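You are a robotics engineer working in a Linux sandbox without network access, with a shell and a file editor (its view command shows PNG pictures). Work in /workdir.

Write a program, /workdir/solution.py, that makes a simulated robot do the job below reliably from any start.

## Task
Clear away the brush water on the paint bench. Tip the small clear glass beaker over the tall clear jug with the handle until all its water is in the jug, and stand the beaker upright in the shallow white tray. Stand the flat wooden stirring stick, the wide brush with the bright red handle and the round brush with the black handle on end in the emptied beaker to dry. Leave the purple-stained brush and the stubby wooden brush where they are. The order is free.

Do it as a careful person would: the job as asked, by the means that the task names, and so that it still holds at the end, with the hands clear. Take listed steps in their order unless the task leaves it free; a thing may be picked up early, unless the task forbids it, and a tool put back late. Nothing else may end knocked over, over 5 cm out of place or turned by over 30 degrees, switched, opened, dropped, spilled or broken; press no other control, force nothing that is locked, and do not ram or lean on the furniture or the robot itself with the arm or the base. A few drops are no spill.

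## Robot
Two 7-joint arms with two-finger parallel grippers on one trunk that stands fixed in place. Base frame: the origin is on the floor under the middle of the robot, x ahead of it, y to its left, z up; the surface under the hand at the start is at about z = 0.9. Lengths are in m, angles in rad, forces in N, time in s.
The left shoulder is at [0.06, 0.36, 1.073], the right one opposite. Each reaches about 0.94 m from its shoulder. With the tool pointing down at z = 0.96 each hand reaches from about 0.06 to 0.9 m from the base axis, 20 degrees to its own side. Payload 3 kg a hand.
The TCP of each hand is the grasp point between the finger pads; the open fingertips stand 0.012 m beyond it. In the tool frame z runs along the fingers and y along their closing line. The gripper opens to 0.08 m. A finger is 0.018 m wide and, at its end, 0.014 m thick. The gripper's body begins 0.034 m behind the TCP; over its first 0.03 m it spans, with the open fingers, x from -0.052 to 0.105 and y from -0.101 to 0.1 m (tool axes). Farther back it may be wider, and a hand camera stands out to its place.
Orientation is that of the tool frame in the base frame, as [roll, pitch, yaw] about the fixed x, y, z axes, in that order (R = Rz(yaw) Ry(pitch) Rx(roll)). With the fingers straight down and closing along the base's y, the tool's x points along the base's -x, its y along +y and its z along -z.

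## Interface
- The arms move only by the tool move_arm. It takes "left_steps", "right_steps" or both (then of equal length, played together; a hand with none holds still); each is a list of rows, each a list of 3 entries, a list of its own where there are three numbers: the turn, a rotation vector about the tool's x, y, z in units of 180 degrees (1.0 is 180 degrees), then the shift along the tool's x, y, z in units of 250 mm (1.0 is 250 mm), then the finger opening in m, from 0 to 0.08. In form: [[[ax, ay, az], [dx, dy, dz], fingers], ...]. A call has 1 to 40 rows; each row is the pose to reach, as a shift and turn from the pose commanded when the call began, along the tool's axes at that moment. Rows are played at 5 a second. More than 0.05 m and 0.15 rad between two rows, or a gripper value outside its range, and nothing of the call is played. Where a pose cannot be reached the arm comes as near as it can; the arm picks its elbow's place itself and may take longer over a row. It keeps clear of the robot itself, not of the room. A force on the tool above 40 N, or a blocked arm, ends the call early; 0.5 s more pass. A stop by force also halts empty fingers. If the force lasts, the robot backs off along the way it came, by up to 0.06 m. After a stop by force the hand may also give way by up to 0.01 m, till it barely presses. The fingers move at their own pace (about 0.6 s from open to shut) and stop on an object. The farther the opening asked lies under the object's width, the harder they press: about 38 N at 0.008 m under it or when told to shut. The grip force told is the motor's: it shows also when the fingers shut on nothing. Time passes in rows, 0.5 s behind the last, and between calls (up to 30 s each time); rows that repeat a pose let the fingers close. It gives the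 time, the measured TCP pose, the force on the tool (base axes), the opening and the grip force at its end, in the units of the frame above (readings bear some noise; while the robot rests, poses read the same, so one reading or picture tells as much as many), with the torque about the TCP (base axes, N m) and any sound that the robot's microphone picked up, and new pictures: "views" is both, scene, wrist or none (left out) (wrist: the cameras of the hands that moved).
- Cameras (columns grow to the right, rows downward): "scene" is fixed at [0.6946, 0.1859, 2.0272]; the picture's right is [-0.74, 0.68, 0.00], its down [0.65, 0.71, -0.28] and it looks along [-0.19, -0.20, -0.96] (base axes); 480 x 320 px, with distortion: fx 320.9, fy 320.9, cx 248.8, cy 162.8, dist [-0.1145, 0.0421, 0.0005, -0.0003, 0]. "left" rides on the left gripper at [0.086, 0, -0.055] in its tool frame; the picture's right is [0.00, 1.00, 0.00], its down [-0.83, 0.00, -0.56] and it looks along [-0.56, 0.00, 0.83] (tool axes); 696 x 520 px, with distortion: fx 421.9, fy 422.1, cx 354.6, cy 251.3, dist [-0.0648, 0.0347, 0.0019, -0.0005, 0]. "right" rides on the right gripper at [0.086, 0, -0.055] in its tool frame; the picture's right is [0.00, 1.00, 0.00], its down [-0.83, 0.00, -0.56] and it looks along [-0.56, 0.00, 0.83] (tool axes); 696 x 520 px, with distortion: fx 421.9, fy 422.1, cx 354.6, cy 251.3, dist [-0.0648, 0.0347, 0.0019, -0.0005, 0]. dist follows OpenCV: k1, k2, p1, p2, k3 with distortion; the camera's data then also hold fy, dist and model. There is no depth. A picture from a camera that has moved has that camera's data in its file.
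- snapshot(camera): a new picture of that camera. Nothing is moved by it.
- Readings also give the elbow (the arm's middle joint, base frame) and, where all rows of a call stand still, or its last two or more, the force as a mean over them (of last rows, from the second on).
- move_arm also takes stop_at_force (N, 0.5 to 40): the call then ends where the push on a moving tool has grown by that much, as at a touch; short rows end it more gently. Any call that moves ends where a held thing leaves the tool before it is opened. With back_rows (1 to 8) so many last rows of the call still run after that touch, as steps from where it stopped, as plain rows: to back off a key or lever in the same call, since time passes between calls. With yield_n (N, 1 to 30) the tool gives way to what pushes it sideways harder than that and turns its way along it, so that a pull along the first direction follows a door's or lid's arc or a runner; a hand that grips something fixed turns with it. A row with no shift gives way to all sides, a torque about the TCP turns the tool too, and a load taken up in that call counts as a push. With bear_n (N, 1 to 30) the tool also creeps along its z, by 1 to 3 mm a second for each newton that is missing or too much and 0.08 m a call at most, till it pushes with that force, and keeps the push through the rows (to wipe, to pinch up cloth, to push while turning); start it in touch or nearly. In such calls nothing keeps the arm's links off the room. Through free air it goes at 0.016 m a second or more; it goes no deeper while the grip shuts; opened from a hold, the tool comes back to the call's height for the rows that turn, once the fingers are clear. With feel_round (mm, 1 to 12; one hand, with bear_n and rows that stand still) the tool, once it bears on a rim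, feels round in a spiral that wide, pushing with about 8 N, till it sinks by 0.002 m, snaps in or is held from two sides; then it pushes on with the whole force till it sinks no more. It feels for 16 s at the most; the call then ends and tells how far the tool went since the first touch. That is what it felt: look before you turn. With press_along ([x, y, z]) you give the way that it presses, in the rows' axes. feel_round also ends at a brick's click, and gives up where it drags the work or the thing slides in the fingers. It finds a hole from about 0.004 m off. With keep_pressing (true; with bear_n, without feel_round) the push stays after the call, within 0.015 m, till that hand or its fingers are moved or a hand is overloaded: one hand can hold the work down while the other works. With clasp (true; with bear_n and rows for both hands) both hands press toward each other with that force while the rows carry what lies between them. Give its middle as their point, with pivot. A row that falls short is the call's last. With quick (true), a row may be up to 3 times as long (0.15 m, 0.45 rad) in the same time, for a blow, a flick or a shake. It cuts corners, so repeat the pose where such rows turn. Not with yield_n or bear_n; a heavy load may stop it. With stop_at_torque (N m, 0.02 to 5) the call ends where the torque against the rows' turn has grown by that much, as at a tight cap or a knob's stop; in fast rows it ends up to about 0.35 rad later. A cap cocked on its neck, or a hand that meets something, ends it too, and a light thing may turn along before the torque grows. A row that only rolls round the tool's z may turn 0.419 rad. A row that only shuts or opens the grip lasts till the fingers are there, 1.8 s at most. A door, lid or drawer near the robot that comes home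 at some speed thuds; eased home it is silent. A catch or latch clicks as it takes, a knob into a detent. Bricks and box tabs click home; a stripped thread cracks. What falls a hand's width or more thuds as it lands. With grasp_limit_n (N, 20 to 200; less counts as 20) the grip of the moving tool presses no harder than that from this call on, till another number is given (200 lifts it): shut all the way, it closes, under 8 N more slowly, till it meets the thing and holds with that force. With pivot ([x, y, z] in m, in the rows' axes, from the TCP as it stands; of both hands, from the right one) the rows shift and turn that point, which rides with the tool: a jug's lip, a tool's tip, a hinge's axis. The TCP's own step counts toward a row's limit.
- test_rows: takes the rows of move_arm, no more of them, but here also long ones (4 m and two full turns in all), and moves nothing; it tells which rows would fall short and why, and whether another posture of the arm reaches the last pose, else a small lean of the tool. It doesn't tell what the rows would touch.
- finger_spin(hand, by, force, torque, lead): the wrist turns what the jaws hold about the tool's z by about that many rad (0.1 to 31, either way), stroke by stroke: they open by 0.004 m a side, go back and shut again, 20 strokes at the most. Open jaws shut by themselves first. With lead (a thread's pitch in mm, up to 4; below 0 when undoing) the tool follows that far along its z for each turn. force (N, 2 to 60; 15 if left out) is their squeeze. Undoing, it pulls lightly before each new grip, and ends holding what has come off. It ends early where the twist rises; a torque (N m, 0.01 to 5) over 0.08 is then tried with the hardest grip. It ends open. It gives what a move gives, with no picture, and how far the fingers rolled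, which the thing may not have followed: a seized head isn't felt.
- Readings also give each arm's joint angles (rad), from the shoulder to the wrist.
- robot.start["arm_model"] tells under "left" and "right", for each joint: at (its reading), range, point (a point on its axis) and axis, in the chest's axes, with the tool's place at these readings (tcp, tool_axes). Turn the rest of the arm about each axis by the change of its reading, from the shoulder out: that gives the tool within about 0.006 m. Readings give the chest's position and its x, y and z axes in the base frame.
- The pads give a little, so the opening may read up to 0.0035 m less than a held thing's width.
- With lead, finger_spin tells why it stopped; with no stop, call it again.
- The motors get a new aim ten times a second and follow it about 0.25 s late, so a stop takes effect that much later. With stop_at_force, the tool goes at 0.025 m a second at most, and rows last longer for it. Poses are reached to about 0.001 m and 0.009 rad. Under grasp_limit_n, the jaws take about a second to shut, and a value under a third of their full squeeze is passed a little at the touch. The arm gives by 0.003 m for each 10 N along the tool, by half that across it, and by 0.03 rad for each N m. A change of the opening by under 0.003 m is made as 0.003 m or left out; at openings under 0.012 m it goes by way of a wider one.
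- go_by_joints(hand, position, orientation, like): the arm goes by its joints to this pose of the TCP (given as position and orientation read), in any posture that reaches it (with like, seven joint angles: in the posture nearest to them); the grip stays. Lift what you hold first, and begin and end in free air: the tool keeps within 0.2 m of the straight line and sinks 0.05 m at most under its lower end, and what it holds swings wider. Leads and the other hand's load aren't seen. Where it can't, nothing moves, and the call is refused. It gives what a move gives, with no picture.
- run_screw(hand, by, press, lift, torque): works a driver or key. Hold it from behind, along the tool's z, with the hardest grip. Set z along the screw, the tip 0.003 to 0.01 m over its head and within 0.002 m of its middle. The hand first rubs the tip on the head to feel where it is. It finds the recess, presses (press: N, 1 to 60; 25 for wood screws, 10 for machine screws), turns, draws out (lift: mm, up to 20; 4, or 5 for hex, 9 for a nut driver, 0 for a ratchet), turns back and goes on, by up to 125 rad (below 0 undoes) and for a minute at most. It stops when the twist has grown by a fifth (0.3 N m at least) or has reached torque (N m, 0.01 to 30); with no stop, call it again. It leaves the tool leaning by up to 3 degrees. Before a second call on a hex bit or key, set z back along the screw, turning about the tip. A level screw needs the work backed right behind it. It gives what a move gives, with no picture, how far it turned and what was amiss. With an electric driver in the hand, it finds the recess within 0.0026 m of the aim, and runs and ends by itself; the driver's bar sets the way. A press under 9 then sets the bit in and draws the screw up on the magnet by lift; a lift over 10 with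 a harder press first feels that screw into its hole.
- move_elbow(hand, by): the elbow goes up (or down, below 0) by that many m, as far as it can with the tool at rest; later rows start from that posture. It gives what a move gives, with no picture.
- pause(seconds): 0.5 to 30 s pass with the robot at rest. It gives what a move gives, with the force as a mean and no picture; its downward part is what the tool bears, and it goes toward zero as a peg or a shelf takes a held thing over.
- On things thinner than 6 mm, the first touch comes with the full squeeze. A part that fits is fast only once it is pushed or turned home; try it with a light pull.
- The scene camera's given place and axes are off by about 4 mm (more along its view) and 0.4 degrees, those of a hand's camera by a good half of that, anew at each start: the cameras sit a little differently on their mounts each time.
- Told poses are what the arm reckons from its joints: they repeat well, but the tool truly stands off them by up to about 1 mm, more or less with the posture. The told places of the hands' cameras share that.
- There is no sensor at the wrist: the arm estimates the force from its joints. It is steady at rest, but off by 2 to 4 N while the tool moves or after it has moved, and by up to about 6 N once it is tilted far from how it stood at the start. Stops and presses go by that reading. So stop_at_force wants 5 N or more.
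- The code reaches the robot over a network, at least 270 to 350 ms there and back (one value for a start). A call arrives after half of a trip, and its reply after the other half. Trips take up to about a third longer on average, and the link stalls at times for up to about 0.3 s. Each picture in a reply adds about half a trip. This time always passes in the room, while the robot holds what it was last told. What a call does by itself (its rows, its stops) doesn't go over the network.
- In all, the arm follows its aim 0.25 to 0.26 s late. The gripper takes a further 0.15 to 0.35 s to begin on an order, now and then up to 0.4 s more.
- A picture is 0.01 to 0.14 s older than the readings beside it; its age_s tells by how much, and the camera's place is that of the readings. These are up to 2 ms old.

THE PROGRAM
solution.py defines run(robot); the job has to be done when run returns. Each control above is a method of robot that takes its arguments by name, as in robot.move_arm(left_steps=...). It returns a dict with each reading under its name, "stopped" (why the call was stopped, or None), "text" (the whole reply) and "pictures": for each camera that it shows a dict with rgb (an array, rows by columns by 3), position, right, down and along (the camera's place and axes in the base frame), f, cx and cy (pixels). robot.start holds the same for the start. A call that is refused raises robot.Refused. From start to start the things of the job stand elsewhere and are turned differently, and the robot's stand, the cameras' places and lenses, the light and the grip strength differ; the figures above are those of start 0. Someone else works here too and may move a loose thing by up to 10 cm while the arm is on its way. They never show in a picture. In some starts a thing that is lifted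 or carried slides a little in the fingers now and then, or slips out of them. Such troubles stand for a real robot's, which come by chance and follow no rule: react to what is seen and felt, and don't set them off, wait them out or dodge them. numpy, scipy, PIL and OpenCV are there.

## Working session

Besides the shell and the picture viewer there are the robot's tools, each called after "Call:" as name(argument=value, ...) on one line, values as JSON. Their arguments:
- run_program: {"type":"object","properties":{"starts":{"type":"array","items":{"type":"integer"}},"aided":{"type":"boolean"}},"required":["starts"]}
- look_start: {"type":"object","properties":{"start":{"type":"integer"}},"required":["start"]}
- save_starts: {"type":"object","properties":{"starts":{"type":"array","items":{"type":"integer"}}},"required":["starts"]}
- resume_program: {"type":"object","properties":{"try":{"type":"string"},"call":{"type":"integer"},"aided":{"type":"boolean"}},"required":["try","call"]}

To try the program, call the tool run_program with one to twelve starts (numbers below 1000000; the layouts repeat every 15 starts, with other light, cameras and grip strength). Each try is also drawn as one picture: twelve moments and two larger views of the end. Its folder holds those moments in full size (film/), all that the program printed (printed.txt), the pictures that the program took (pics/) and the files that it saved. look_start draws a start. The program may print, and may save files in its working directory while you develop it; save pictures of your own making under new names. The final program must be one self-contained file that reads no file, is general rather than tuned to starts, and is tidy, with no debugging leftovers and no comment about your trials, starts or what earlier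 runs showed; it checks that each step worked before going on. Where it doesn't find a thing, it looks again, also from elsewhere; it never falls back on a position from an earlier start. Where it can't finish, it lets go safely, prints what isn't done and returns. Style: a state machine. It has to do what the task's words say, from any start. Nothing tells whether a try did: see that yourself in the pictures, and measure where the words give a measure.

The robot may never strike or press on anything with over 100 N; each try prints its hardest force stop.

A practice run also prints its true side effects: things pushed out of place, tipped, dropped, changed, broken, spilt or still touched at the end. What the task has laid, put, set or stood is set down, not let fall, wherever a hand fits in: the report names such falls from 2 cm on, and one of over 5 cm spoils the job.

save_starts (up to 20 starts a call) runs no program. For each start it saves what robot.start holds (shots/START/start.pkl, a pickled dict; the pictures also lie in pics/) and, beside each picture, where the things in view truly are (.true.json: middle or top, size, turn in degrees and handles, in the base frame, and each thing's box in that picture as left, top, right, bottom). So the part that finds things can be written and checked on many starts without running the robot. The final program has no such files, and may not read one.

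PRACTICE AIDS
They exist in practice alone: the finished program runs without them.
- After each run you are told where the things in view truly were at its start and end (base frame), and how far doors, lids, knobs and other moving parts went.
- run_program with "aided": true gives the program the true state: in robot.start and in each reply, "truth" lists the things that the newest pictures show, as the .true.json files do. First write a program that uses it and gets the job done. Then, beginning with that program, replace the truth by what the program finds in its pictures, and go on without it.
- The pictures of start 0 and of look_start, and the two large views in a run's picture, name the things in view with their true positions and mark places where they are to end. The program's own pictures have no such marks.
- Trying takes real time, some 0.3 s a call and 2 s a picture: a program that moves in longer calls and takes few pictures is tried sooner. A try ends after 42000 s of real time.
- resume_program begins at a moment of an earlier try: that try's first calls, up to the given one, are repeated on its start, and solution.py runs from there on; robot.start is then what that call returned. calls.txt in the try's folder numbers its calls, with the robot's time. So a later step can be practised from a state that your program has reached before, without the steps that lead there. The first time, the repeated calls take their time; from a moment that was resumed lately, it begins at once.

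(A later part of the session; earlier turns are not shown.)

```bash
cd /workdir/dev; cat p2_find.py p3_bench.py
```

```text
# ---------------------------------------------------------------- finding things

Found = namedtuple("Found", "pose score")
GLASSY = np.array([0.5, 1.0, 0.0])      # what glass or white paint adds to the wood's colour


def climb(score, start, steps, rounds=4):
    """Pattern search for the best parameters; score takes rows of them."""
    moves = np.array(list(itertools.product((0, -1, 1), repeat=len(start))))
    best, steps = np.array(start, float), np.array(steps, float)
    for _ in range(rounds):
        for _ in range(8):
            scores = score(best + moves * steps)
            choice = np.argmax(scores)
            best = best + moves[choice] * steps
            if choice == 0:
                break
        steps = steps / 2
    return best, scores[choice]


def level_poses(values, z):
    """Poses of things standing at height z, from rows of x, y and, if given, heading."""
    angle = values[..., 2] if values.shape[-1] > 2 else 0 * values[..., 0]
    return upright(np.stack([values[..., 0], values[..., 1], 0 * angle + z], -1), angle)


def views_of(views, place, count):
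    """The nearest few views that show this place."""
    ring = place + 0.03 * heading(np.arange(8) * np.pi / 4)
    showing = [view for view in views if view.sample(ring)[:, SEEN].mean() > 0.7]
    return sorted(showing, key=lambda view: np.linalg.norm(view.eye - place))[:count]


def area_round(place, reach):
    return tuple((max(low, place[i] - reach), min(high, place[i] + reach))
                 for i, (low, high) in enumerate(AREA))


def edge_steps(view, points, steps):
    """Colour just inside less colour just outside, and whether both are seen."""
    inside, outside = view.sample(points - steps), view.sample(points + steps)
    return (inside - outside)[..., :SEEN], (inside[..., SEEN] * outside[..., SEEN] > 0.99)


def mean_seen(values, seen):
    """Mean over all views' probes; what is barely seen counts for less."""
    return (sum((v * s).sum(-1) for v, s in zip(values, seen))
            / np.maximum(sum(s.sum(-1) for s in seen), 0.7 * seen[0].shape[-1]))


def vessel_outline(view, shape, vessel, by_disc):
    """Probes on the outline of a vessel at this pose: places and steps in its own frame, and signs."""
    axes = vessel[:3, :3]
    toward = (view.eye - vessel[:3, 3]) @ axes
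    flare = (shape.rim - shape.foot) / shape.height
    facing = azimuth(toward)
    half = np.arccos(np.clip((shape.foot + flare * toward[2]) / np.hypot(*toward[:2]), -1, 1))
    circle = np.linspace(0, 2 * np.pi, 40, endpoint=False)
    rings = [(circle, shape.rim, shape.height, 1)]
    if by_disc:
        rings.append((circle, DISC_RADIUS, DISC_HEIGHT, -1))
    else:
        rings.append((facing + np.linspace(-1.3, 1.3, 16), shape.foot, 0.002, 1))
    parts = [(heading(a) * radius + UP * z, heading(a + np.pi / 2), heading(a), sign + 0 * a)
             for a, radius, z, sign in rings]
    zs = np.linspace(0.1, 0.9, 10)[:, None] * shape.height
    for out in heading(facing + np.array([half, -half])):
        parts.append((out * (shape.foot + flare * zs) + UP * zs, UP + out * flare + 0 * zs,
                      out + 0 * zs, np.full(len(zs), float(half > 0))))
    places, tangents, outward, signs = map(np.concatenate, zip(*parts))
    return places, view.across(apply(vessel, places), tangents @ axes.T, outward @ axes.T, 2.5), signs


def vessel_judge(views, shape, vessel, by_disc, blur=1.0):
    """A function that tells how well poses near this one fit the vessel's outline."""
    outlines = [vessel_outline(view, shape, vessel, by_disc) for view in views]

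    def score(poses):
        values, seen = [], []
        for view, (places, steps, signs) in zip(views, outlines):
            step, both = edge_steps(view, apply(poses, places), steps * blur)
            values.append(np.tanh(np.where(signs < 0, -step[..., PALE], step @ GLASSY) / shape.tint))
            seen.append(both & (signs != 0))
        return mean_seen(values, seen)

    return score


def fit_vessel(views, shape, foot, by_disc):
    views = views_of(views, foot + UP * shape.height / 2, 5)
    if not views:
        return Found(upright(foot), 0.0)
    score = vessel_judge(views, shape, upright(foot), by_disc)
    best, value = climb(lambda values: score(level_poses(values, foot[2])), foot[:2], (0.003, 0.003))
    return Found(level_poses(best, foot[2]), value)


def find_vessel(views, shape, area=AREA, floor=TABLE, by_disc=False, not_near=None):
    """The best upright vessel of this shape: its circles vote for places, its outline decides."""
    grid = Grid(area, 0.003)
    circles = [(shape.rim, shape.height, 1),
               (DISC_RADIUS, DISC_HEIGHT, -1) if by_disc else (shape.foot, 0.0, 1)]
    kx, ky = grid.offsets(shape.rim + 0.008)
    radii = np.hypot(kx, ky) + 1e-9
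    votes, cover = np.zeros(grid.shape), np.zeros(grid.shape)
    for view, (radius, z, sign) in itertools.product(views, circles):
        plane = view.sample(grid.points(floor + z))
        seen = cv2.erode((plane[..., SEEN] > 0.99).astype(np.float32), np.ones((3, 3)))
        slopes = np.array(np.gradient(plane[..., PALE]))
        slopes *= sign * seen / (np.hypot(*slopes) + 0.04)
        ring = np.exp(-((radii - radius) / 0.003) ** 2)
        ring /= ring.sum()
        for slope, k in zip(slopes, (kx, ky)):
            votes -= cv2.filter2D(slope, -1, ring * k / radii, borderType=cv2.BORDER_CONSTANT)
        cover += cv2.filter2D(seen, -1, ring, borderType=cv2.BORDER_CONSTANT)
    votes /= cover + 1.5
    feet = grid.points(floor)
    if not_near is not None:
        votes[np.linalg.norm((feet - not_near)[..., :2], axis=-1) < 0.08] = -1
    fits = [fit_vessel(views, shape, feet[top], by_disc) for top in grid.peaks(votes, 5, 0.012)]
    return max(fits, key=lambda fit: fit.score)


def jug_handle(views, foot):
    """Heading of the jug's handle: where a pale upright bar stands off its wall."""
    angles = np.radians(np.arange(0, 360, 3))
    bars = foot + heading(angles)[:, None] * HANDLE_REACH + UP * np.linspace(0.055, 0.11, 7)[:, None]
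    values, seen = [], []
    for view in views_of(views, foot + UP * 0.08, 8):
        steps = unit(np.cross(UP, bars - view.eye)) * 0.011
        middle, left, right = (view.sample(bars + steps * side) for side in (0, 1, -1))
        ridge = np.minimum(*((middle - flank)[..., :SEEN] @ GLASSY for flank in (left, right)))
        values.append(np.tanh(ridge / 0.1))
        seen.append(middle[..., SEEN] * left[..., SEEN] * right[..., SEEN] > 0.99)
    return angles[np.argmax(mean_seen(values, seen))] if values else 0.0


def mosaic(views, grid, z, channel):
    """Median over the views of a function of the colour, on a level plane; NaN where unseen."""
    planes = [view.sample(grid.points(z)) for view in views]
    stack = np.sort([np.where(p[..., SEEN] > 0.99, channel(p), np.nan) for p in planes], 0)
    count = (~np.isnan(stack)).sum(0)[None]
    middle = [np.take_along_axis(stack, np.maximum(i, 0), 0)[0] for i in ((count - 1) // 2, count // 2)]
    return (middle[0] + middle[1]) / 2


def best_turns(grid, image, kernel, reach, angles):
    """For every cell the best match of a turned template, and the angle of it."""
    kx, ky = grid.offsets(reach)
    matches = np.array([
        cv2.filter2D(image, -1, kernel(kx * np.cos(a) + ky * np.sin(a), ky * np.cos(a) - kx * np.sin(a)),
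                     borderType=cv2.BORDER_CONSTANT) for a in angles])
    return matches.max(0), angles[matches.argmax(0)]


def share(mask):
    return mask / mask.sum()


def whiteness(colour):
    return np.clip(colour[..., PALE] / 0.4, 0, 1) * np.clip(colour[..., LIGHT] / 0.3 + 0.4, 0, 1)


def fit_tray(views, start):
    views = views_of(views, np.array([*start[:2], TABLE]), 4)
    if not views:
        return Found(level_poses(start, TABLE), 0.0)
    sides = []
    for axis, sign in itertools.product((0, 1), (1, -1)):
        out, along = np.eye(3)[axis] * sign, np.eye(3)[1 - axis]
        marks = np.linspace(-0.42, 0.42, 14)[:, None] * TRAY[1 - axis]
        sides.append((out * TRAY[axis] / 2 + along * marks + UP * TRAY[2], out + 0 * marks))
    rim, outward = map(np.concatenate, zip(*sides))
    floor = box_corners((-0.07, -0.04, TRAY_FLOOR), (0.07, 0.04, TRAY_FLOOR))[::2]
    floor = np.concatenate([floor, floor * (0, 1, 1), floor * (1, 0, 1)])

    def score(values):
        poses = level_poses(values, TABLE)
        values, seen, white, shown = [], [], [], []
        for view in views:
            outer, lip, wall = (view.sample(apply(poses, rim + outward * d)) for d in (0.003, -0.002, -0.009))
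            values.append(np.tanh((lip - outer)[..., :SEEN] @ GLASSY / 0.3)
                          + np.tanh((lip - wall)[..., LIGHT] / 0.15) / 2)
            seen.append(outer[..., SEEN] * wall[..., SEEN] > 0.99)
            inside = view.sample(apply(poses, floor))
            white.append(whiteness(inside))
            shown.append(inside[..., SEEN] > 0.99)
        return mean_seen(values, seen) * mean_seen(white, shown)

    best, value = climb(score, start, (0.004, 0.004, 0.04))
    return Found(level_poses(best, TABLE), value)


def find_tray(views, area=AREA):
    """The white rectangle of the tray's size that has a raised lip all round."""
    def template(u, v):
        beyond = np.maximum(abs(u) - TRAY[0] / 2, abs(v) - TRAY[1] / 2)
        return share(beyond < 0) - share((beyond > 0) & (beyond < 0.015))

    grid = Grid(area, 0.004)
    image = np.nan_to_num(mosaic(views, grid, TABLE + TRAY[2], whiteness), nan=0.3)
    match, angle = best_turns(grid, image, template, 0.145, np.radians(np.arange(0, 180, 6)))
    places = grid.points(TABLE)
    fits = [fit_tray(views, np.array([*places[top][:2], angle[top]])) for top in grid.peaks(match, 4, 0.03)]
    return max(fits, key=lambda fit: fit.score)


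def redness(colour):
    return np.clip((colour[..., RED] - 0.15) / 0.7, 0, 1)


def blackness(colour):
    return np.clip((-colour[..., LIGHT] - 0.15) / 0.6, 0, 1) * np.clip(colour[..., PALE] / 0.3, 0.3, 1)


def birchness(colour):
    """Greater on the stick's light wood than on the bench or on anything white."""
    off_colour = np.maximum(abs(colour[..., PALE] - 0.03) - 0.1, 0)
    return np.clip(2.5 * (colour[..., LIGHT] - 1.5 * colour[..., RED] - 3 * off_colour), 0, 1.3)


# A rod's frame has its origin at the end that goes down, x along it and z up as it lies.
# handle is the length of its evenly coloured part and radii are the half widths at both ends of that.
Rod = namedtuple("Rod", "name length handle radii thickness head likeness grips")
RODS = {
    "stick": Rod("stirring stick", 0.16, 0.16, (0.008, 0.008), 0.005, 0.008, birchness, (0.146, 0.134)),
    "wide": Rod("wide red brush", 0.196, 0.12, (0.0035, 0.007), 0.014, 0.012, redness, (0.141, 0.13)),
    "round": Rod("round black brush", 0.214, 0.14, (0.0035, 0.007), 0.014, 0.007, blackness, (0.168, 0.15)),
}


def rod_poses(values):
    """Rod poses from rows of the lower end's x, y, z, the heading and the rise."""
    tilt = turn(np.array([0.0, -1.0, 0.0]) * values[..., 4:5])
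    return pose(turn(UP * values[..., 3:4]) @ tilt, values[..., :3])


def rod_score(views, rod, poses, span=(0.0, 1.0), pixels=2.5):
    """How well poses (n, 4, 4) fit a rod: both long edges, both ends of the handle and the ferrule."""
    marks = np.linspace(max(span[0], 0.004), min(span[1], rod.handle - 0.004), 20)
    radius = np.interp(marks, (0, rod.handle), rod.radii)
    origin, along = poses[:, None, :3, 3], poses[:, None, :3, 0]
    spine = origin + along * marks[:, None]
    ends = [(mark, sign) for mark, sign in ((0.0, -1), (rod.handle, 1)) if span[0] <= mark <= span[1]]
    ferrule = [mark for mark in rod.handle + np.array([0.008, 0.016, 0.024]) if mark < min(span[1], rod.length)]
    values, seen = [], []
    for view in views:
        rays = spine - view.eye
        side = unit(np.cross(along, rays))
        step = np.linalg.norm(rays, axis=-1, keepdims=True) * pixels / view.focal[0]
        half = radius[:, None]
        if rod.handle == rod.length:
            flat = abs((side * poses[:, None, :3, 2]).sum(-1, keepdims=True))
            half = half * np.sqrt(np.maximum(1 - flat ** 2, 0)) + rod.thickness / 2 * flat
        inner, outer = np.maximum(half - step, 0), half + step
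        colours = [view.sample(spine + side * offset) for offset in (inner, outer, -inner, -outer)]
        like = [rod.likeness(colour) for colour in colours]
        left, right = np.tanh(1.5 * (like[0] - like[1])), np.tanh(1.5 * (like[2] - like[3]))
        value = [0.6 * np.minimum(left, right) + 0.2 * (left + right)]
        shown = [colours[1][..., SEEN] * colours[3][..., SEEN] > 0.99]
        for mark, sign in ends:
            reach = 1.5 * step[:, :1] * sign
            inside, outside = (view.sample(origin + along * (mark + d)) for d in (-reach, reach))
            value.append(np.tanh(1.5 * (rod.likeness(inside) - rod.likeness(outside))).repeat(2, -1))
            shown.append((outside[..., SEEN] > 0.99).repeat(2, -1))
        if ferrule:
            metal = view.sample(origin + along * np.array(ferrule)[:, None])
            value.append(np.clip(metal[..., PALE] / 0.3, 0, 1) * 2 - 1)
            shown.append(metal[..., SEEN] > 0.99)
        values.append(np.concatenate(value, -1))
        seen.append(np.concatenate(shown, -1))
    return mean_seen(values, seen)


def fit_rod(views, rod, start, level=True):
    """The rod nearest to this pose: at the same height and rise or, if not level, at any."""
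    middle = apply(start, np.array([[rod.handle / 2, 0, 0]]))[0]
    views = views_of(views, middle, 5)
    if not views:
        return Found(start, 0.0)
    known = np.array([*middle, azimuth(start[:3, 0]), np.arcsin(start[2, 0])])
    free = [0, 1, 3] if level else [0, 1, 2, 3, 4]

    def poses(values):
        full = np.tile(known, (len(values), 1))
        full[:, free] = values
        centred = rod_poses(full)
        return shifted(centred, -centred[:, :3, 0] * rod.handle / 2)

    steps = np.array([0.002, 0.002, 0.002, 0.03, 0.03])[free]
    rough, _ = climb(lambda v: rod_score(views, rod, poses(v), pixels=6), known[free], steps * 2, 2)
    best, value = climb(lambda v: rod_score(views, rod, poses(v)), rough, steps / 2, 3)
    return Found(poses(best[None])[0], value)


def rod_guesses(views, rod, area):
    """Rough poses of things on the bench that have the rod's colour and shape, either way round."""
    def template(u, v):
        along = abs(u) < rod.handle / 2
        beside = along & (abs(v) > rod.radii[1] + 0.001) & (abs(v) < rod.radii[1] + 0.007)
        beyond = ~along & (abs(u) < rod.handle / 2 + 0.008) & (abs(v) < 0.005)
        return share(along & (abs(v) < 0.8 * np.mean(rod.radii))) - 0.85 * share(beside) - 0.15 * share(beyond)

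    grid, z = Grid(area, 0.002), TABLE + rod.thickness / 2
    image = mosaic(views, grid, z, rod.likeness)
    blurred = ndimage.median_filter(np.nan_to_num(image)[::5, ::5], 7)
    level = cv2.resize(blurred, image.shape[::-1])
    image = np.nan_to_num(np.clip(image - level, -0.3, 1))
    match, angle = best_turns(grid, image, template, rod.handle / 2 + 0.012, np.radians(np.arange(0, 180, 4)))
    places = grid.points(z)
    match[np.min([level_distance(places, shoulder) for shoulder in SHOULDERS.values()], 0) > 0.9] = -1
    flips = (0,) if rod.handle == rod.length else (0, np.pi)
    return [rod_poses(np.array([*(places[top] - heading(a) * rod.handle / 2), a, 0]))
            for top in grid.peaks(match, 4, 0.015) for a in angle[top] + flips]


def find_rod(views, rod, area=AREA):
    """The best rod of this kind that lies flat on the bench."""
    return max((fit_rod(views, rod, guess) for guess in rod_guesses(views, rod, area)), key=lambda fit: fit.score)


def find_standing_rod(views, rod, foot):
    """The best rod of this kind that stands in the beaker at this place."""
    views = views_of(views, foot + UP * BEAKER.height, 4)
    if not views:
        return Found(upright(foot), 0.0)

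    def poses(values):
        """From rows of the x and y at which the rod meets the floor and passes the rim."""
        level = np.zeros((len(values), 1))
        tips = foot + np.hstack([values[:, :2], level + BEAKER_FLOOR + 0.002])
        along = unit(foot + np.hstack([values[:, 2:], level + BEAKER.height]) - tips)
        return rod_poses(np.column_stack([tips, azimuth(along), np.arcsin(along[:, 2])]))

    def score(values, pixels=2.5):
        outside = np.maximum(np.hypot(*values[:, :2].T) - BEAKER.foot, np.hypot(*values[:, 2:].T) - BEAKER.rim)
        return rod_score(views, rod, poses(values), pixels=pixels) - 100 * np.maximum(outside, 0)

    tip, across, lean, over = combinations((0.013, 0.026), np.radians(np.arange(-100, 101, 20)),
                                           np.radians(np.arange(0, 360, 6)), (0.022, 0.032))
    guesses = np.hstack([-heading(lean + across)[:, :2] * tip[:, None], heading(lean)[:, :2] * over[:, None]])
    fits = [climb(score, guess, (0.003,) * 4, 3) for guess in guesses[np.argsort(-score(guesses, 5))[:4]]]
    best, value = max(fits, key=lambda fit: fit[1])
    return Found(poses(best[None])[0], value)


def fit_held(views, name, tool, grip):
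    """The pose of a held thing, which may have slid and turned between the pads."""
    held = np.linalg.inv(grip)
    lengthwise = held[:3, 2 if name == "beaker" else 0]
    crosswise = np.cross((0.0, 1.0, 0.0), lengthwise)

    def poses(values):
        slide = values[:, :1] * lengthwise + values[:, 1:2] * crosswise
        return tool @ pose(turn(np.array([0.0, 1.0, 0.0]) * values[:, 2:]), slide * (1, 0, 1)) @ held

    def judge(about, blur):
        if name == "beaker":
            score = vessel_judge(views, BEAKER, poses(about[None])[0], True, blur)
        else:
            def score(rods):
                return rod_score(views, RODS[name], rods, pixels=2.5 * blur)
        return lambda values: score(poses(values)) - np.linalg.norm(values * (2, 8, 0.15), axis=1)

    guesses = np.column_stack(combinations(np.arange(-8, 9) * 0.004, (0.0,), np.arange(-24, 25) * 0.03))
    rough = guesses[np.argmax(judge(np.zeros(3), 2.4)(guesses))]
    best, value = climb(judge(rough, 1.0), rough, (0.002, 0.002, 0.02), 3)
    return Found(poses(best[None])[0], value)


# ---------------------------------------------------------------- the bench

def balls(points, radii):
    """Rows of x, y, z and radius."""
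    return np.concatenate([points, np.broadcast_to(radii, points.shape[:-1])[..., None]], -1)


def carried(poses, solid):
    return balls(apply(poses, solid[:, :3]), solid[:, 3])


def line(a, b, spacing=0.008):
    return np.linspace(a, b, int(np.linalg.norm(np.subtract(b, a)) / spacing) + 2)


def vessel_solid(shape):
    shares, angles = combinations(np.linspace(0, 1, int(shape.height / 0.02) + 2),
                                  np.arange(0, 2 * np.pi, 0.01 / shape.rim))
    radii = shape.foot + (shape.rim - shape.foot) * shares - 0.001
    zs = 0.002 + shares * (shape.height - 0.004)
    return balls(heading(angles) * radii[:, None] + UP * zs[:, None], 0.002)


def jug_solid():
    corners = [(JUG.rim, 0, 0.125), (HANDLE_REACH, 0, 0.12), (HANDLE_REACH, 0, 0.04), (JUG.foot, 0, 0.035)]
    handle = np.concatenate([line(a, b) for a, b in zip(corners, corners[1:])])
    return np.concatenate([vessel_solid(JUG), balls(handle, 0.01)])


def tray_solid():
    corners = np.array([(1, 1, 0), (1, -1, 0), (-1, -1, 0), (-1, 1, 0)]) * (np.array(TRAY) / 2 - 0.003)
    outline = np.concatenate([line(a, b) for a, b in zip(corners, np.roll(corners, 1, 0))])
    return balls(np.concatenate([outline + UP * z for z in (0.008, TRAY[2] - 0.003)]), 0.003)


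def rod_solid(rod):
    marks = line(rod.radii[0], rod.length - rod.head, 0.006)
    return balls(marks[:, None] * (1.0, 0, 0), np.interp(marks, (0, rod.handle, rod.length), (*rod.radii, rod.head)))


SOLIDS = {"beaker": vessel_solid(BEAKER), "jug": jug_solid(), "tray": tray_solid(),
          **{name: rod_solid(rod) for name, rod in RODS.items()}}


class Bench:
    """Where the things of the job were last seen, and how high everything else may reach.

    Space counts as empty where bare wood has been seen through it.
    """

    LEVELS = np.arange(0.004, 0.17, 0.008)

    def __init__(self):
        self.places = {}
        self.grid = Grid(AREA, 0.005)
        self.seen_through = np.zeros(self.LEVELS.shape + self.grid.shape, int)
        self.footprints = np.zeros(self.grid.shape, bool)
        self.heights = np.zeros(self.grid.shape)
        self.bare = np.zeros(self.grid.shape, bool)

    def carve(self, views):
        for view in views:
            light, pale, red, seen = np.moveaxis(view.image, -1, 0)
            wood = (abs(pale) < 0.17) & (abs(red) < 0.1) & (light > -0.6) & (light < 0.4) & (seen > 0)
            wood = cv2.morphologyEx(wood.astype(np.float32), cv2.MORPH_OPEN, np.ones((5, 5)))[..., None]
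            for counts, level in zip(self.seen_through, self.LEVELS):
                counts += view.sample(self.grid.points(TABLE + level), wood)[..., 0] > 0.5
        for name in self.places:
            self.footprints |= self.footprint(name)
        empty = (self.seen_through >= 2) | self.footprints
        front = np.argmax(empty[0].mean(1) > 0.6)
        self.bare = ~ndimage.binary_opening(~empty[0], np.ones((2, 2)))
        self.heights = np.cumprod(~empty, 0).sum(0) * (self.LEVELS[1] - self.LEVELS[0]) * ~self.bare
        self.heights[:front + 2], self.bare[:front + 2] = 0, False

    def footprint(self, name):
        rows, columns = self.grid.index(carried(self.places[name], SOLIDS[name]))
        cells = np.zeros(self.grid.shape, np.uint8)
        cv2.fillConvexPoly(cells, cv2.convexHull(np.column_stack([columns, rows]).astype(np.int32)), 1)
        return cv2.dilate(cells, np.ones((5, 5))) > 0

    def elbow_room(self, without):
        """For every cell, the distance to the nearest thing or edge of the bench."""
        free = self.bare.copy()
        for name in self.places.keys() - {without}:
            free &= ~self.footprint(name)
        return ndimage.distance_transform_edt(free) * self.grid.cell

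    def obstacles(self, *without):
        solids = [carried(place, SOLIDS[name]) for name, place in self.places.items() if name not in without]
        return np.concatenate(solids + [np.zeros((1, 4))])

    def depth_in_clutter(self, solid):
        """How far each ball dips into the things that have no model; their upper parts are less sure."""
        heights, level = self.heights[self.grid.index(solid)], solid[..., 2] - solid[..., 3] - TABLE
        return (heights > 0) * (np.maximum(np.minimum(heights, 0.06) - level, 0) + np.maximum(heights - level, 0) / 8)

    def in_tray(self, points, margin=0.0):
        if "tray" not in self.places:
            return np.zeros(points.shape[:-1], bool)
        local = (points - self.places["tray"][:3, 3]) @ self.places["tray"][:3, :3]
        return (abs(local[..., :2]) < np.array(TRAY[:2]) / 2 - margin).all(-1)

    def floor(self, points):
        return TABLE + TRAY_FLOOR * self.in_tray(points)

    def beaker_in_tray(self):
        return "beaker" in self.places and bool(self.in_tray(self.places["beaker"][:3, 3], BEAKER.foot))

    def standing(self):
        """The rods that stand in the beaker."""
        return [name for name in RODS if name in self.places and self.places[name][2, 0] > 0.6]
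```

```bash
cd /workdir/dev; cat p4_arm.py; cat debug.py build.sh
```

```text
# ---------------------------------------------------------------- the robot

EYE = pose(axes_from((-0.5627, 0.0, 0.8266), (0.0, 1.0, 0.0)), (0.086, 0.0, -0.055))    # the camera in the tool frame
HAND_BALLS = np.array([(0, y, -0.066, 0.048) for y in (-0.075, -0.025, 0.025, 0.075)] + [
    (0, -0.03, -0.01, 0.035), (0, 0.03, -0.01, 0.035), (0.088, 0, -0.062, 0.04), (0, 0, -0.13, 0.08)])


class Arm:
    """An arm's kinematics. Everything takes arrays of postures or of tool poses."""

    REST = np.array([0.1, 0.1, 0.0, 1.6, 0.0, 1.2, -0.8])
    STIFFNESS = np.array([0.3, 0.2, 0.5, 0.15, 0.2, 0.15, 0.03])
    NEAR_LIMIT = 0.4

    def __init__(self, start, hand):
        model = start["arm_model"][hand]
        chest = pose(np.transpose(start["chest axes"]), start["chest position"])
        self.zero = np.array(model["at"])
        self.points = apply(chest, np.array(model["point"]))
        self.axes = unit(np.array(model["axis"]) @ chest[:3, :3].T)
        self.crosses = np.cross(np.eye(3), self.axes[:, None])
        self.tool = chest @ pose(Rotation.from_matrix(np.transpose(model["tool_axes"])).as_matrix(), model["tcp"])
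        self.low, self.high = np.transpose(model["range"]) + [[0.08], [-0.08]]
        self.low[3], self.high[5] = 0.65, 2.6    # neither stretched out nor folded onto the forearm

    def chain(self, postures):
        """The tool's pose, and each joint's place and axis."""
        angles = (postures - self.zero)[..., None, None]
        turns = np.eye(3) + np.sin(angles) * self.crosses + (1 - np.cos(angles)) * (self.crosses @ self.crosses)
        axes, origin = np.broadcast_to(np.eye(3), postures.shape[:-1] + (3, 3)), 0.0
        places, directions = [], []
        for i in range(7):
            places.append(axes @ self.points[i] + origin)
            directions.append(axes @ self.axes[i])
            axes = axes @ turns[..., i, :, :]
            origin = places[-1] - axes @ self.points[i]
        return pose(axes, origin) @ self.tool, np.stack(places, -2), np.stack(directions, -2)

    def tools(self, postures):
        return self.chain(postures)[0]

    def links(self, postures):
        """Balls round the upper arm, the forearm and the wrist."""
        tools, places, _ = self.chain(postures)
        shoulder, elbow, wrist = (places[..., i, :] for i in (1, 3, 4))
        head = tools[..., :3, 3] - 0.21 * tools[..., :3, 2]
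        centres = [shoulder + (elbow - shoulder) * s for s in (0.0, 0.35, 0.7)]
        centres += [elbow + (wrist - elbow) * s for s in (0.0, 0.25, 0.5, 0.75, 1.0)] + [head]
        return balls(np.stack(centres, -2), (0.1, 0.08, 0.08, 0.095, 0.075, 0.08, 0.09, 0.09, 0.065))

    def solid(self, postures):
        return np.concatenate([self.links(postures), carried(self.tools(postures), HAND_BALLS)], -2)

    def _overshoot(self, postures):
        return postures - np.clip(postures, self.low + self.NEAR_LIMIT, self.high - self.NEAR_LIMIT)

    def strain(self, postures):
        return (self.STIFFNESS * (postures - self.REST) ** 2 + 15 * self._overshoot(postures) ** 2).sum(-1)

    def nudge(self, postures, targets, relax=0.0):
        """One step toward the targets; with relax, the spare freedom goes to easing the strain."""
        tools, places, axes = self.chain(postures)
        twist = turn_vector(targets[..., :3, :3] @ np.swapaxes(tools[..., :3, :3], -1, -2))
        error = np.concatenate([(targets - tools)[..., :3, 3], 0.3 * twist], -1)[..., None]
        columns = np.concatenate([np.cross(axes, tools[..., None, :3, 3] - places), 0.3 * axes], -1)
        jacobian = np.swapaxes(columns, -1, -2)
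        slope = self.STIFFNESS * (postures - self.REST) + 15 * self._overshoot(postures)
        drift = -relax * np.clip(slope, -1.5, 1.5)[..., None]
        step = drift + columns @ np.linalg.solve(jacobian @ columns + 2e-4 * np.eye(6), error - jacobian @ drift)
        return postures + step[..., 0] / np.maximum(abs(step).max(-2) / 0.6, 1)

    def reaches(self, postures, targets):
        distance, angle = gap(self.tools(postures), targets)
        return (distance < 0.002) & (angle < 0.01) & ((postures >= self.low) & (postures <= self.high)).all(-1)

    def solve(self, targets):
        """For each tool pose (n, 4, 4), the least strained posture that was found for it."""
        postures = np.tile(self.REST, (len(targets), 3, 1))
        postures[:, :, 4] = (0.0, -1.5, 1.5)
        targets = targets[:, None]
        for i in range(30):
            postures = self.nudge(postures, targets, 0.2 if i < 26 else 0.0)
            if i < 12:
                postures[..., 6] = self.REST[6] + wrap(postures[..., 6] - self.REST[6])
            postures = np.clip(postures, self.low - (i < 12) * np.eye(7)[6], self.high + (i < 12) * np.eye(7)[6])
        cost = self.strain(postures) + 1e3 * ~self.reaches(postures, targets)
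        return postures[np.arange(len(postures)), cost.argmin(1)]

    def follow(self, postures, paths):
        """The postures that rows along the paths (n, m, 4, 4) lead through, and whether they get to the end."""
        trail = np.zeros(paths.shape[:2] + (7,)) + np.reshape(postures, (-1, 1, 7))
        going = np.arange(len(paths))
        for i in range(paths.shape[1]):
            postures, targets = trail[going, max(i - 1, 0)], paths[going, i]
            for _ in range(3):
                postures = self.nudge(postures, targets)
            trail[going, i] = postures
            going = going[self.reaches(postures, targets)]
            if not len(going):
                break
        return trail, np.isin(np.arange(len(paths)), going)


class Rig:
    """The robot's controls, in terms of tool poses and postures."""

    def __init__(self, robot):
        self.robot, self.reading = robot, robot.start
        self.arms = {hand: Arm(robot.start, hand) for hand in HANDS}
        self.openings = dict.fromkeys(HANDS, WIDE_OPEN)
        self.wood = {}

    def tool(self, hand):
        axes = Rotation.from_euler("xyz", self.reading[f"{hand}_orientation"]).as_matrix()
        return pose(axes, self.reading[f"{hand}_position"])

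    def posture(self, hand):
        return np.array(self.reading[f"{hand}_joint angles"])

    def width(self, hand):
        return self.reading[f"{hand}_gripper_width"]

    def _command(self, control, **arguments):
        try:
            self.reading = getattr(self.robot, control)(**arguments)
        except self.robot.Refused as refusal:
            raise Trouble(f"{control} was refused: {refusal}") from None
        return self.reading["stopped"]

    def _play(self, hand, poses, **options):
        relative = np.linalg.inv(self.tool(hand)) @ poses
        turns, shifts = turn_vector(relative[:, :3, :3]) / np.pi, relative[:, :3, 3] / 0.25
        rows = [[t.tolist(), s.tolist(), self.openings[hand]] for t, s in zip(turns, shifts)]
        return self._command("move_arm", **{f"{hand}_steps": rows}, **options)

    def _expect(self, hand, target, stopped):
        distance, angle = gap(self.tool(hand), target)
        if stopped or distance > 0.008 or angle > 0.06:
            raise Trouble(f"the {hand} hand did not get there: {stopped or 'it fell short'}")

    def glide(self, hand, poses, step=0.025, swing=0.1):
        """Moves the tool through these poses."""
        rows = resample([self.tool(hand), *poses], step, swing)
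        for part in np.array_split(rows, np.ceil(len(rows) / min(39, 2.8 // swing))):
            self._expect(hand, part[-1], self._play(hand, np.concatenate([part, part[-1:]])))

    def feel(self, hand, poses, step, force=6):
        """Moves the tool through these poses until it meets something; tells whether it did."""
        rows = resample([self.tool(hand), *poses], step, 0.04)
        for part in np.array_split(rows, np.ceil(len(rows) / 40)):
            stopped = self._play(hand, part, stop_at_force=force)
            if stopped and "force" in stopped:
                return True
            self._expect(hand, part[-1], stopped)
        return False

    def swing(self, hand, postures):
        """Moves the arm by its joints through these postures."""
        for goal in postures:
            start = self.posture(hand)
            for like in np.linspace(start, goal, int(abs(goal - start).max() / 1.3) + 2)[1:]:
                tool = self.arms[hand].tools(like)
                angles = Rotation.from_matrix(tool[:3, :3]).as_euler("xyz")
                self._expect(hand, tool, self._command("go_by_joints", hand=hand, position=tool[:3, 3].tolist(),
                                                       orientation=angles.tolist(), like=like.tolist()))

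    def fingers(self, hand, opening):
        """Opens or shuts the fingers and tells how far apart they end."""
        if opening != self.openings[hand]:
            self.openings[hand] = opening
            self._play(hand, np.array([self.tool(hand)] * 4))
        return self.width(hand)

    def look(self, hand):
        """A new picture of this hand's camera."""
        other = OTHER[hand]
        solids = [apply(self.tool(side), box_corners(np.subtract(low, 0.003), np.add(high, 0.003)))
                  for side, boxes in ((hand, finger_boxes), (other, hand_boxes))
                  for low, high in boxes(self.width(side))]
        solids += [box_corners(ball[:3] - 0.7 * ball[3], ball[:3] + 0.7 * ball[3])
                   for ball in self.arms[other].links(self.posture(other))]
        view = View(self.robot.snapshot(camera=hand)["pictures"][hand], solids, self.wood.get(hand))
        self.wood.setdefault(hand, view.wood)
        return view




# ======== development logging (not part of the final program)
import pickle as _pk, time as _tm, traceback as _tb
_F=open('log.txt','w',buffering=1); _S={'truth':{},'pics':[],'t':0,'state':'','job':None}
np.set_printoptions(precision=1,suppress=True,linewidth=200)
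_N={'glue size beaker':'beaker','water jug':'jug','white paint tray':'tray','stirring stick':'stick','wide wash brush':'wide','big round brush':'round'}
def _log(*a): print(f"{_S['t']:6.1f}",*a,file=_F)
def _cen(t,n):
    if n=='tray': return np.array(t['top'])
    c=np.array(t['centre']); return c-0.022*heading(np.radians(t['yaw'])) if n=='jug' else c
def _err(n,P):
    t=_S['truth'].get(n)
    mid={'beaker':(0,0,.045),'jug':(0,0,.07),'tray':(0,0,.004)}.get(n) or (RODS[n].length/2,0,0); c=apply(P,np.array([mid],float))[0]
    o=f'at {c[0]:.3f},{c[1]:.3f},{c[2]:.3f}'
    if n in RODS: o+=f' az {np.degrees(azimuth(P[:3,0])):.0f} rise {np.degrees(np.arcsin(P[2,0])):.0f}'
    if n=='beaker': o+=f' tilt {np.degrees(np.arccos(min(P[2,2],1))):.0f}'
    return o if t is None else o+f" err {(c-_cen(t,n))*1000} T yaw {t['yaw']} tilt {t.get('tilt')}"
class _Spy:
    def __init__(s,r): s.r=r; s.start=r.start; s.Refused=r.Refused
    def __getattr__(s,k):
        def f(**a):
            r=getattr(s.r,k)(**a); _S['t']=r.get('time',_S['t'])
            if k=='snapshot':
                for t in r.get('truth') or []:
                    n=_N.get(t['name'])
                    if n:
                        o=_S['truth'].get(n); J=_S['job']
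                        if o and np.linalg.norm(_cen(o,n)-_cen(t,n))>.008 and not (J.hold and J.hold.name==n): _log('   TRUTH moved',n,_cen(o,n)*1000,'->',_cen(t,n)*1000,t['yaw'],t.get('tilt'))
                        _S['truth'][n]=t
            else:
                if r.get('stopped'): _log('   STOP',k,r['stopped'][:150])
                for l in r['text'].split('\n'):
                    if 'sound' in l or 'short' in l: _log('   TEXT',l[:200])
            return r
        return f
def _wrap(o,n,after):
    g=o[n] if isinstance(o,dict) else getattr(o,n)
    def f(*a,**k):
        r=g(*a,**k); after(r,*a); return r
    o.__setitem__(n,f) if isinstance(o,dict) else setattr(o,n,f)
_V=View.__init__
def _vi(s,p,solids,wood=None):
    _V(s,p,solids,wood); J=_S['job']; s.n=len(_S['pics'])
    _S['pics'].append(dict(solids=solids,wood=wood,state=_S['state'],truth=dict(_S['truth']),hold=J.hold and tuple(J.hold),places=dict(J.bench.places),aim=J.aim,tools={h:J.rig.tool(h) for h in HANDS},t=_S['t']))
View.__init__=_vi
_ns=lambda v:[x.n for x in v][:3]
_wrap(Job,'refit',lambda r,s,n,v:_log('  refit',n,_ns(v),f'{r.score:.2f}',_err(n,r.pose)))
_wrap(Job,'seek',lambda r,s,n,v,a:_log('  seek',n,_ns(v),r and f'{r.score:.2f} '+_err(n,r.pose)))
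_wrap(globals(),'find_standing_rod',lambda r,v,rod,f:(lambda n:_log('  standing',n,_ns(v),f'{r.score:.2f}',_err(n,r.pose)))([k for k in RODS if RODS[k] is rod][0]))
_wrap(globals(),'fit_held',lambda r,v,n,tool,grip:_log('  held',n,_ns(v),f'{r.score:.2f}',_err(n,r.pose),'change',np.array(gap(r.pose,tool@np.linalg.inv(grip)))*(1000,57.3),'| nominal',_err(n,tool@np.linalg.inv(grip)).split('err')[-1].split('T')[0]))
_wrap(Rig,'fingers',lambda r,s,h,o:o==0 and _log('  shut',h,r,s.reading[h+'_finger_force']))
_wrap(Rig,'feel',lambda r,s,h,p,*a:_log('  feel',h,r,(s.tool(h)-p[-1])[:3,3]*1000,s.reading[h+'_contact_force']))
_wrap(Job,'go_to',lambda r,s,m:_log('  move',m.hand,f'cost {m.cost:.1f} az {np.degrees(azimuth(m.route[m.ready+1,:3,0])):.0f} grip',m.grip[:3,3]*1000,f'dq {abs(m.postures[m.ready]-s.rig.posture(m.hand)).max():.2f}'))
def _state(n):
    g=getattr(Job,n)
    def f(s):
        _S['state']=n
        if n!='choose': _log(n.upper(),s.aim)
        try: return g(s)
        except Trouble as e: _log('!!! TROUBLE',e); raise
    setattr(Job,n,f)
for _s in State:
    if _s is not State.DONE: _state(_s.name.lower())
def run(robot):
    t=_tm.time(); _S['job']=J=Job(_Spy(robot))
    try: J.run()
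    except Exception: _log(_tb.format_exc()); raise
    finally: _log('END',J.undone(),f'real {_tm.time()-t:.0f}s'); _pk.dump(_S['pics'],open('views.pkl','wb'))
#!/bin/bash
cd /workdir/dev; cat p0_*.py p1_*.py p2_*.py p3_*.py p4_*.py p5_*.py p6_*.py > ../solution.py; [ "$1" = final ] || cat debug.py >> ../solution.py; python3 -m py_compile ../solution.py && wc -l ../solution.py; rm -rf ../__pycache__
```

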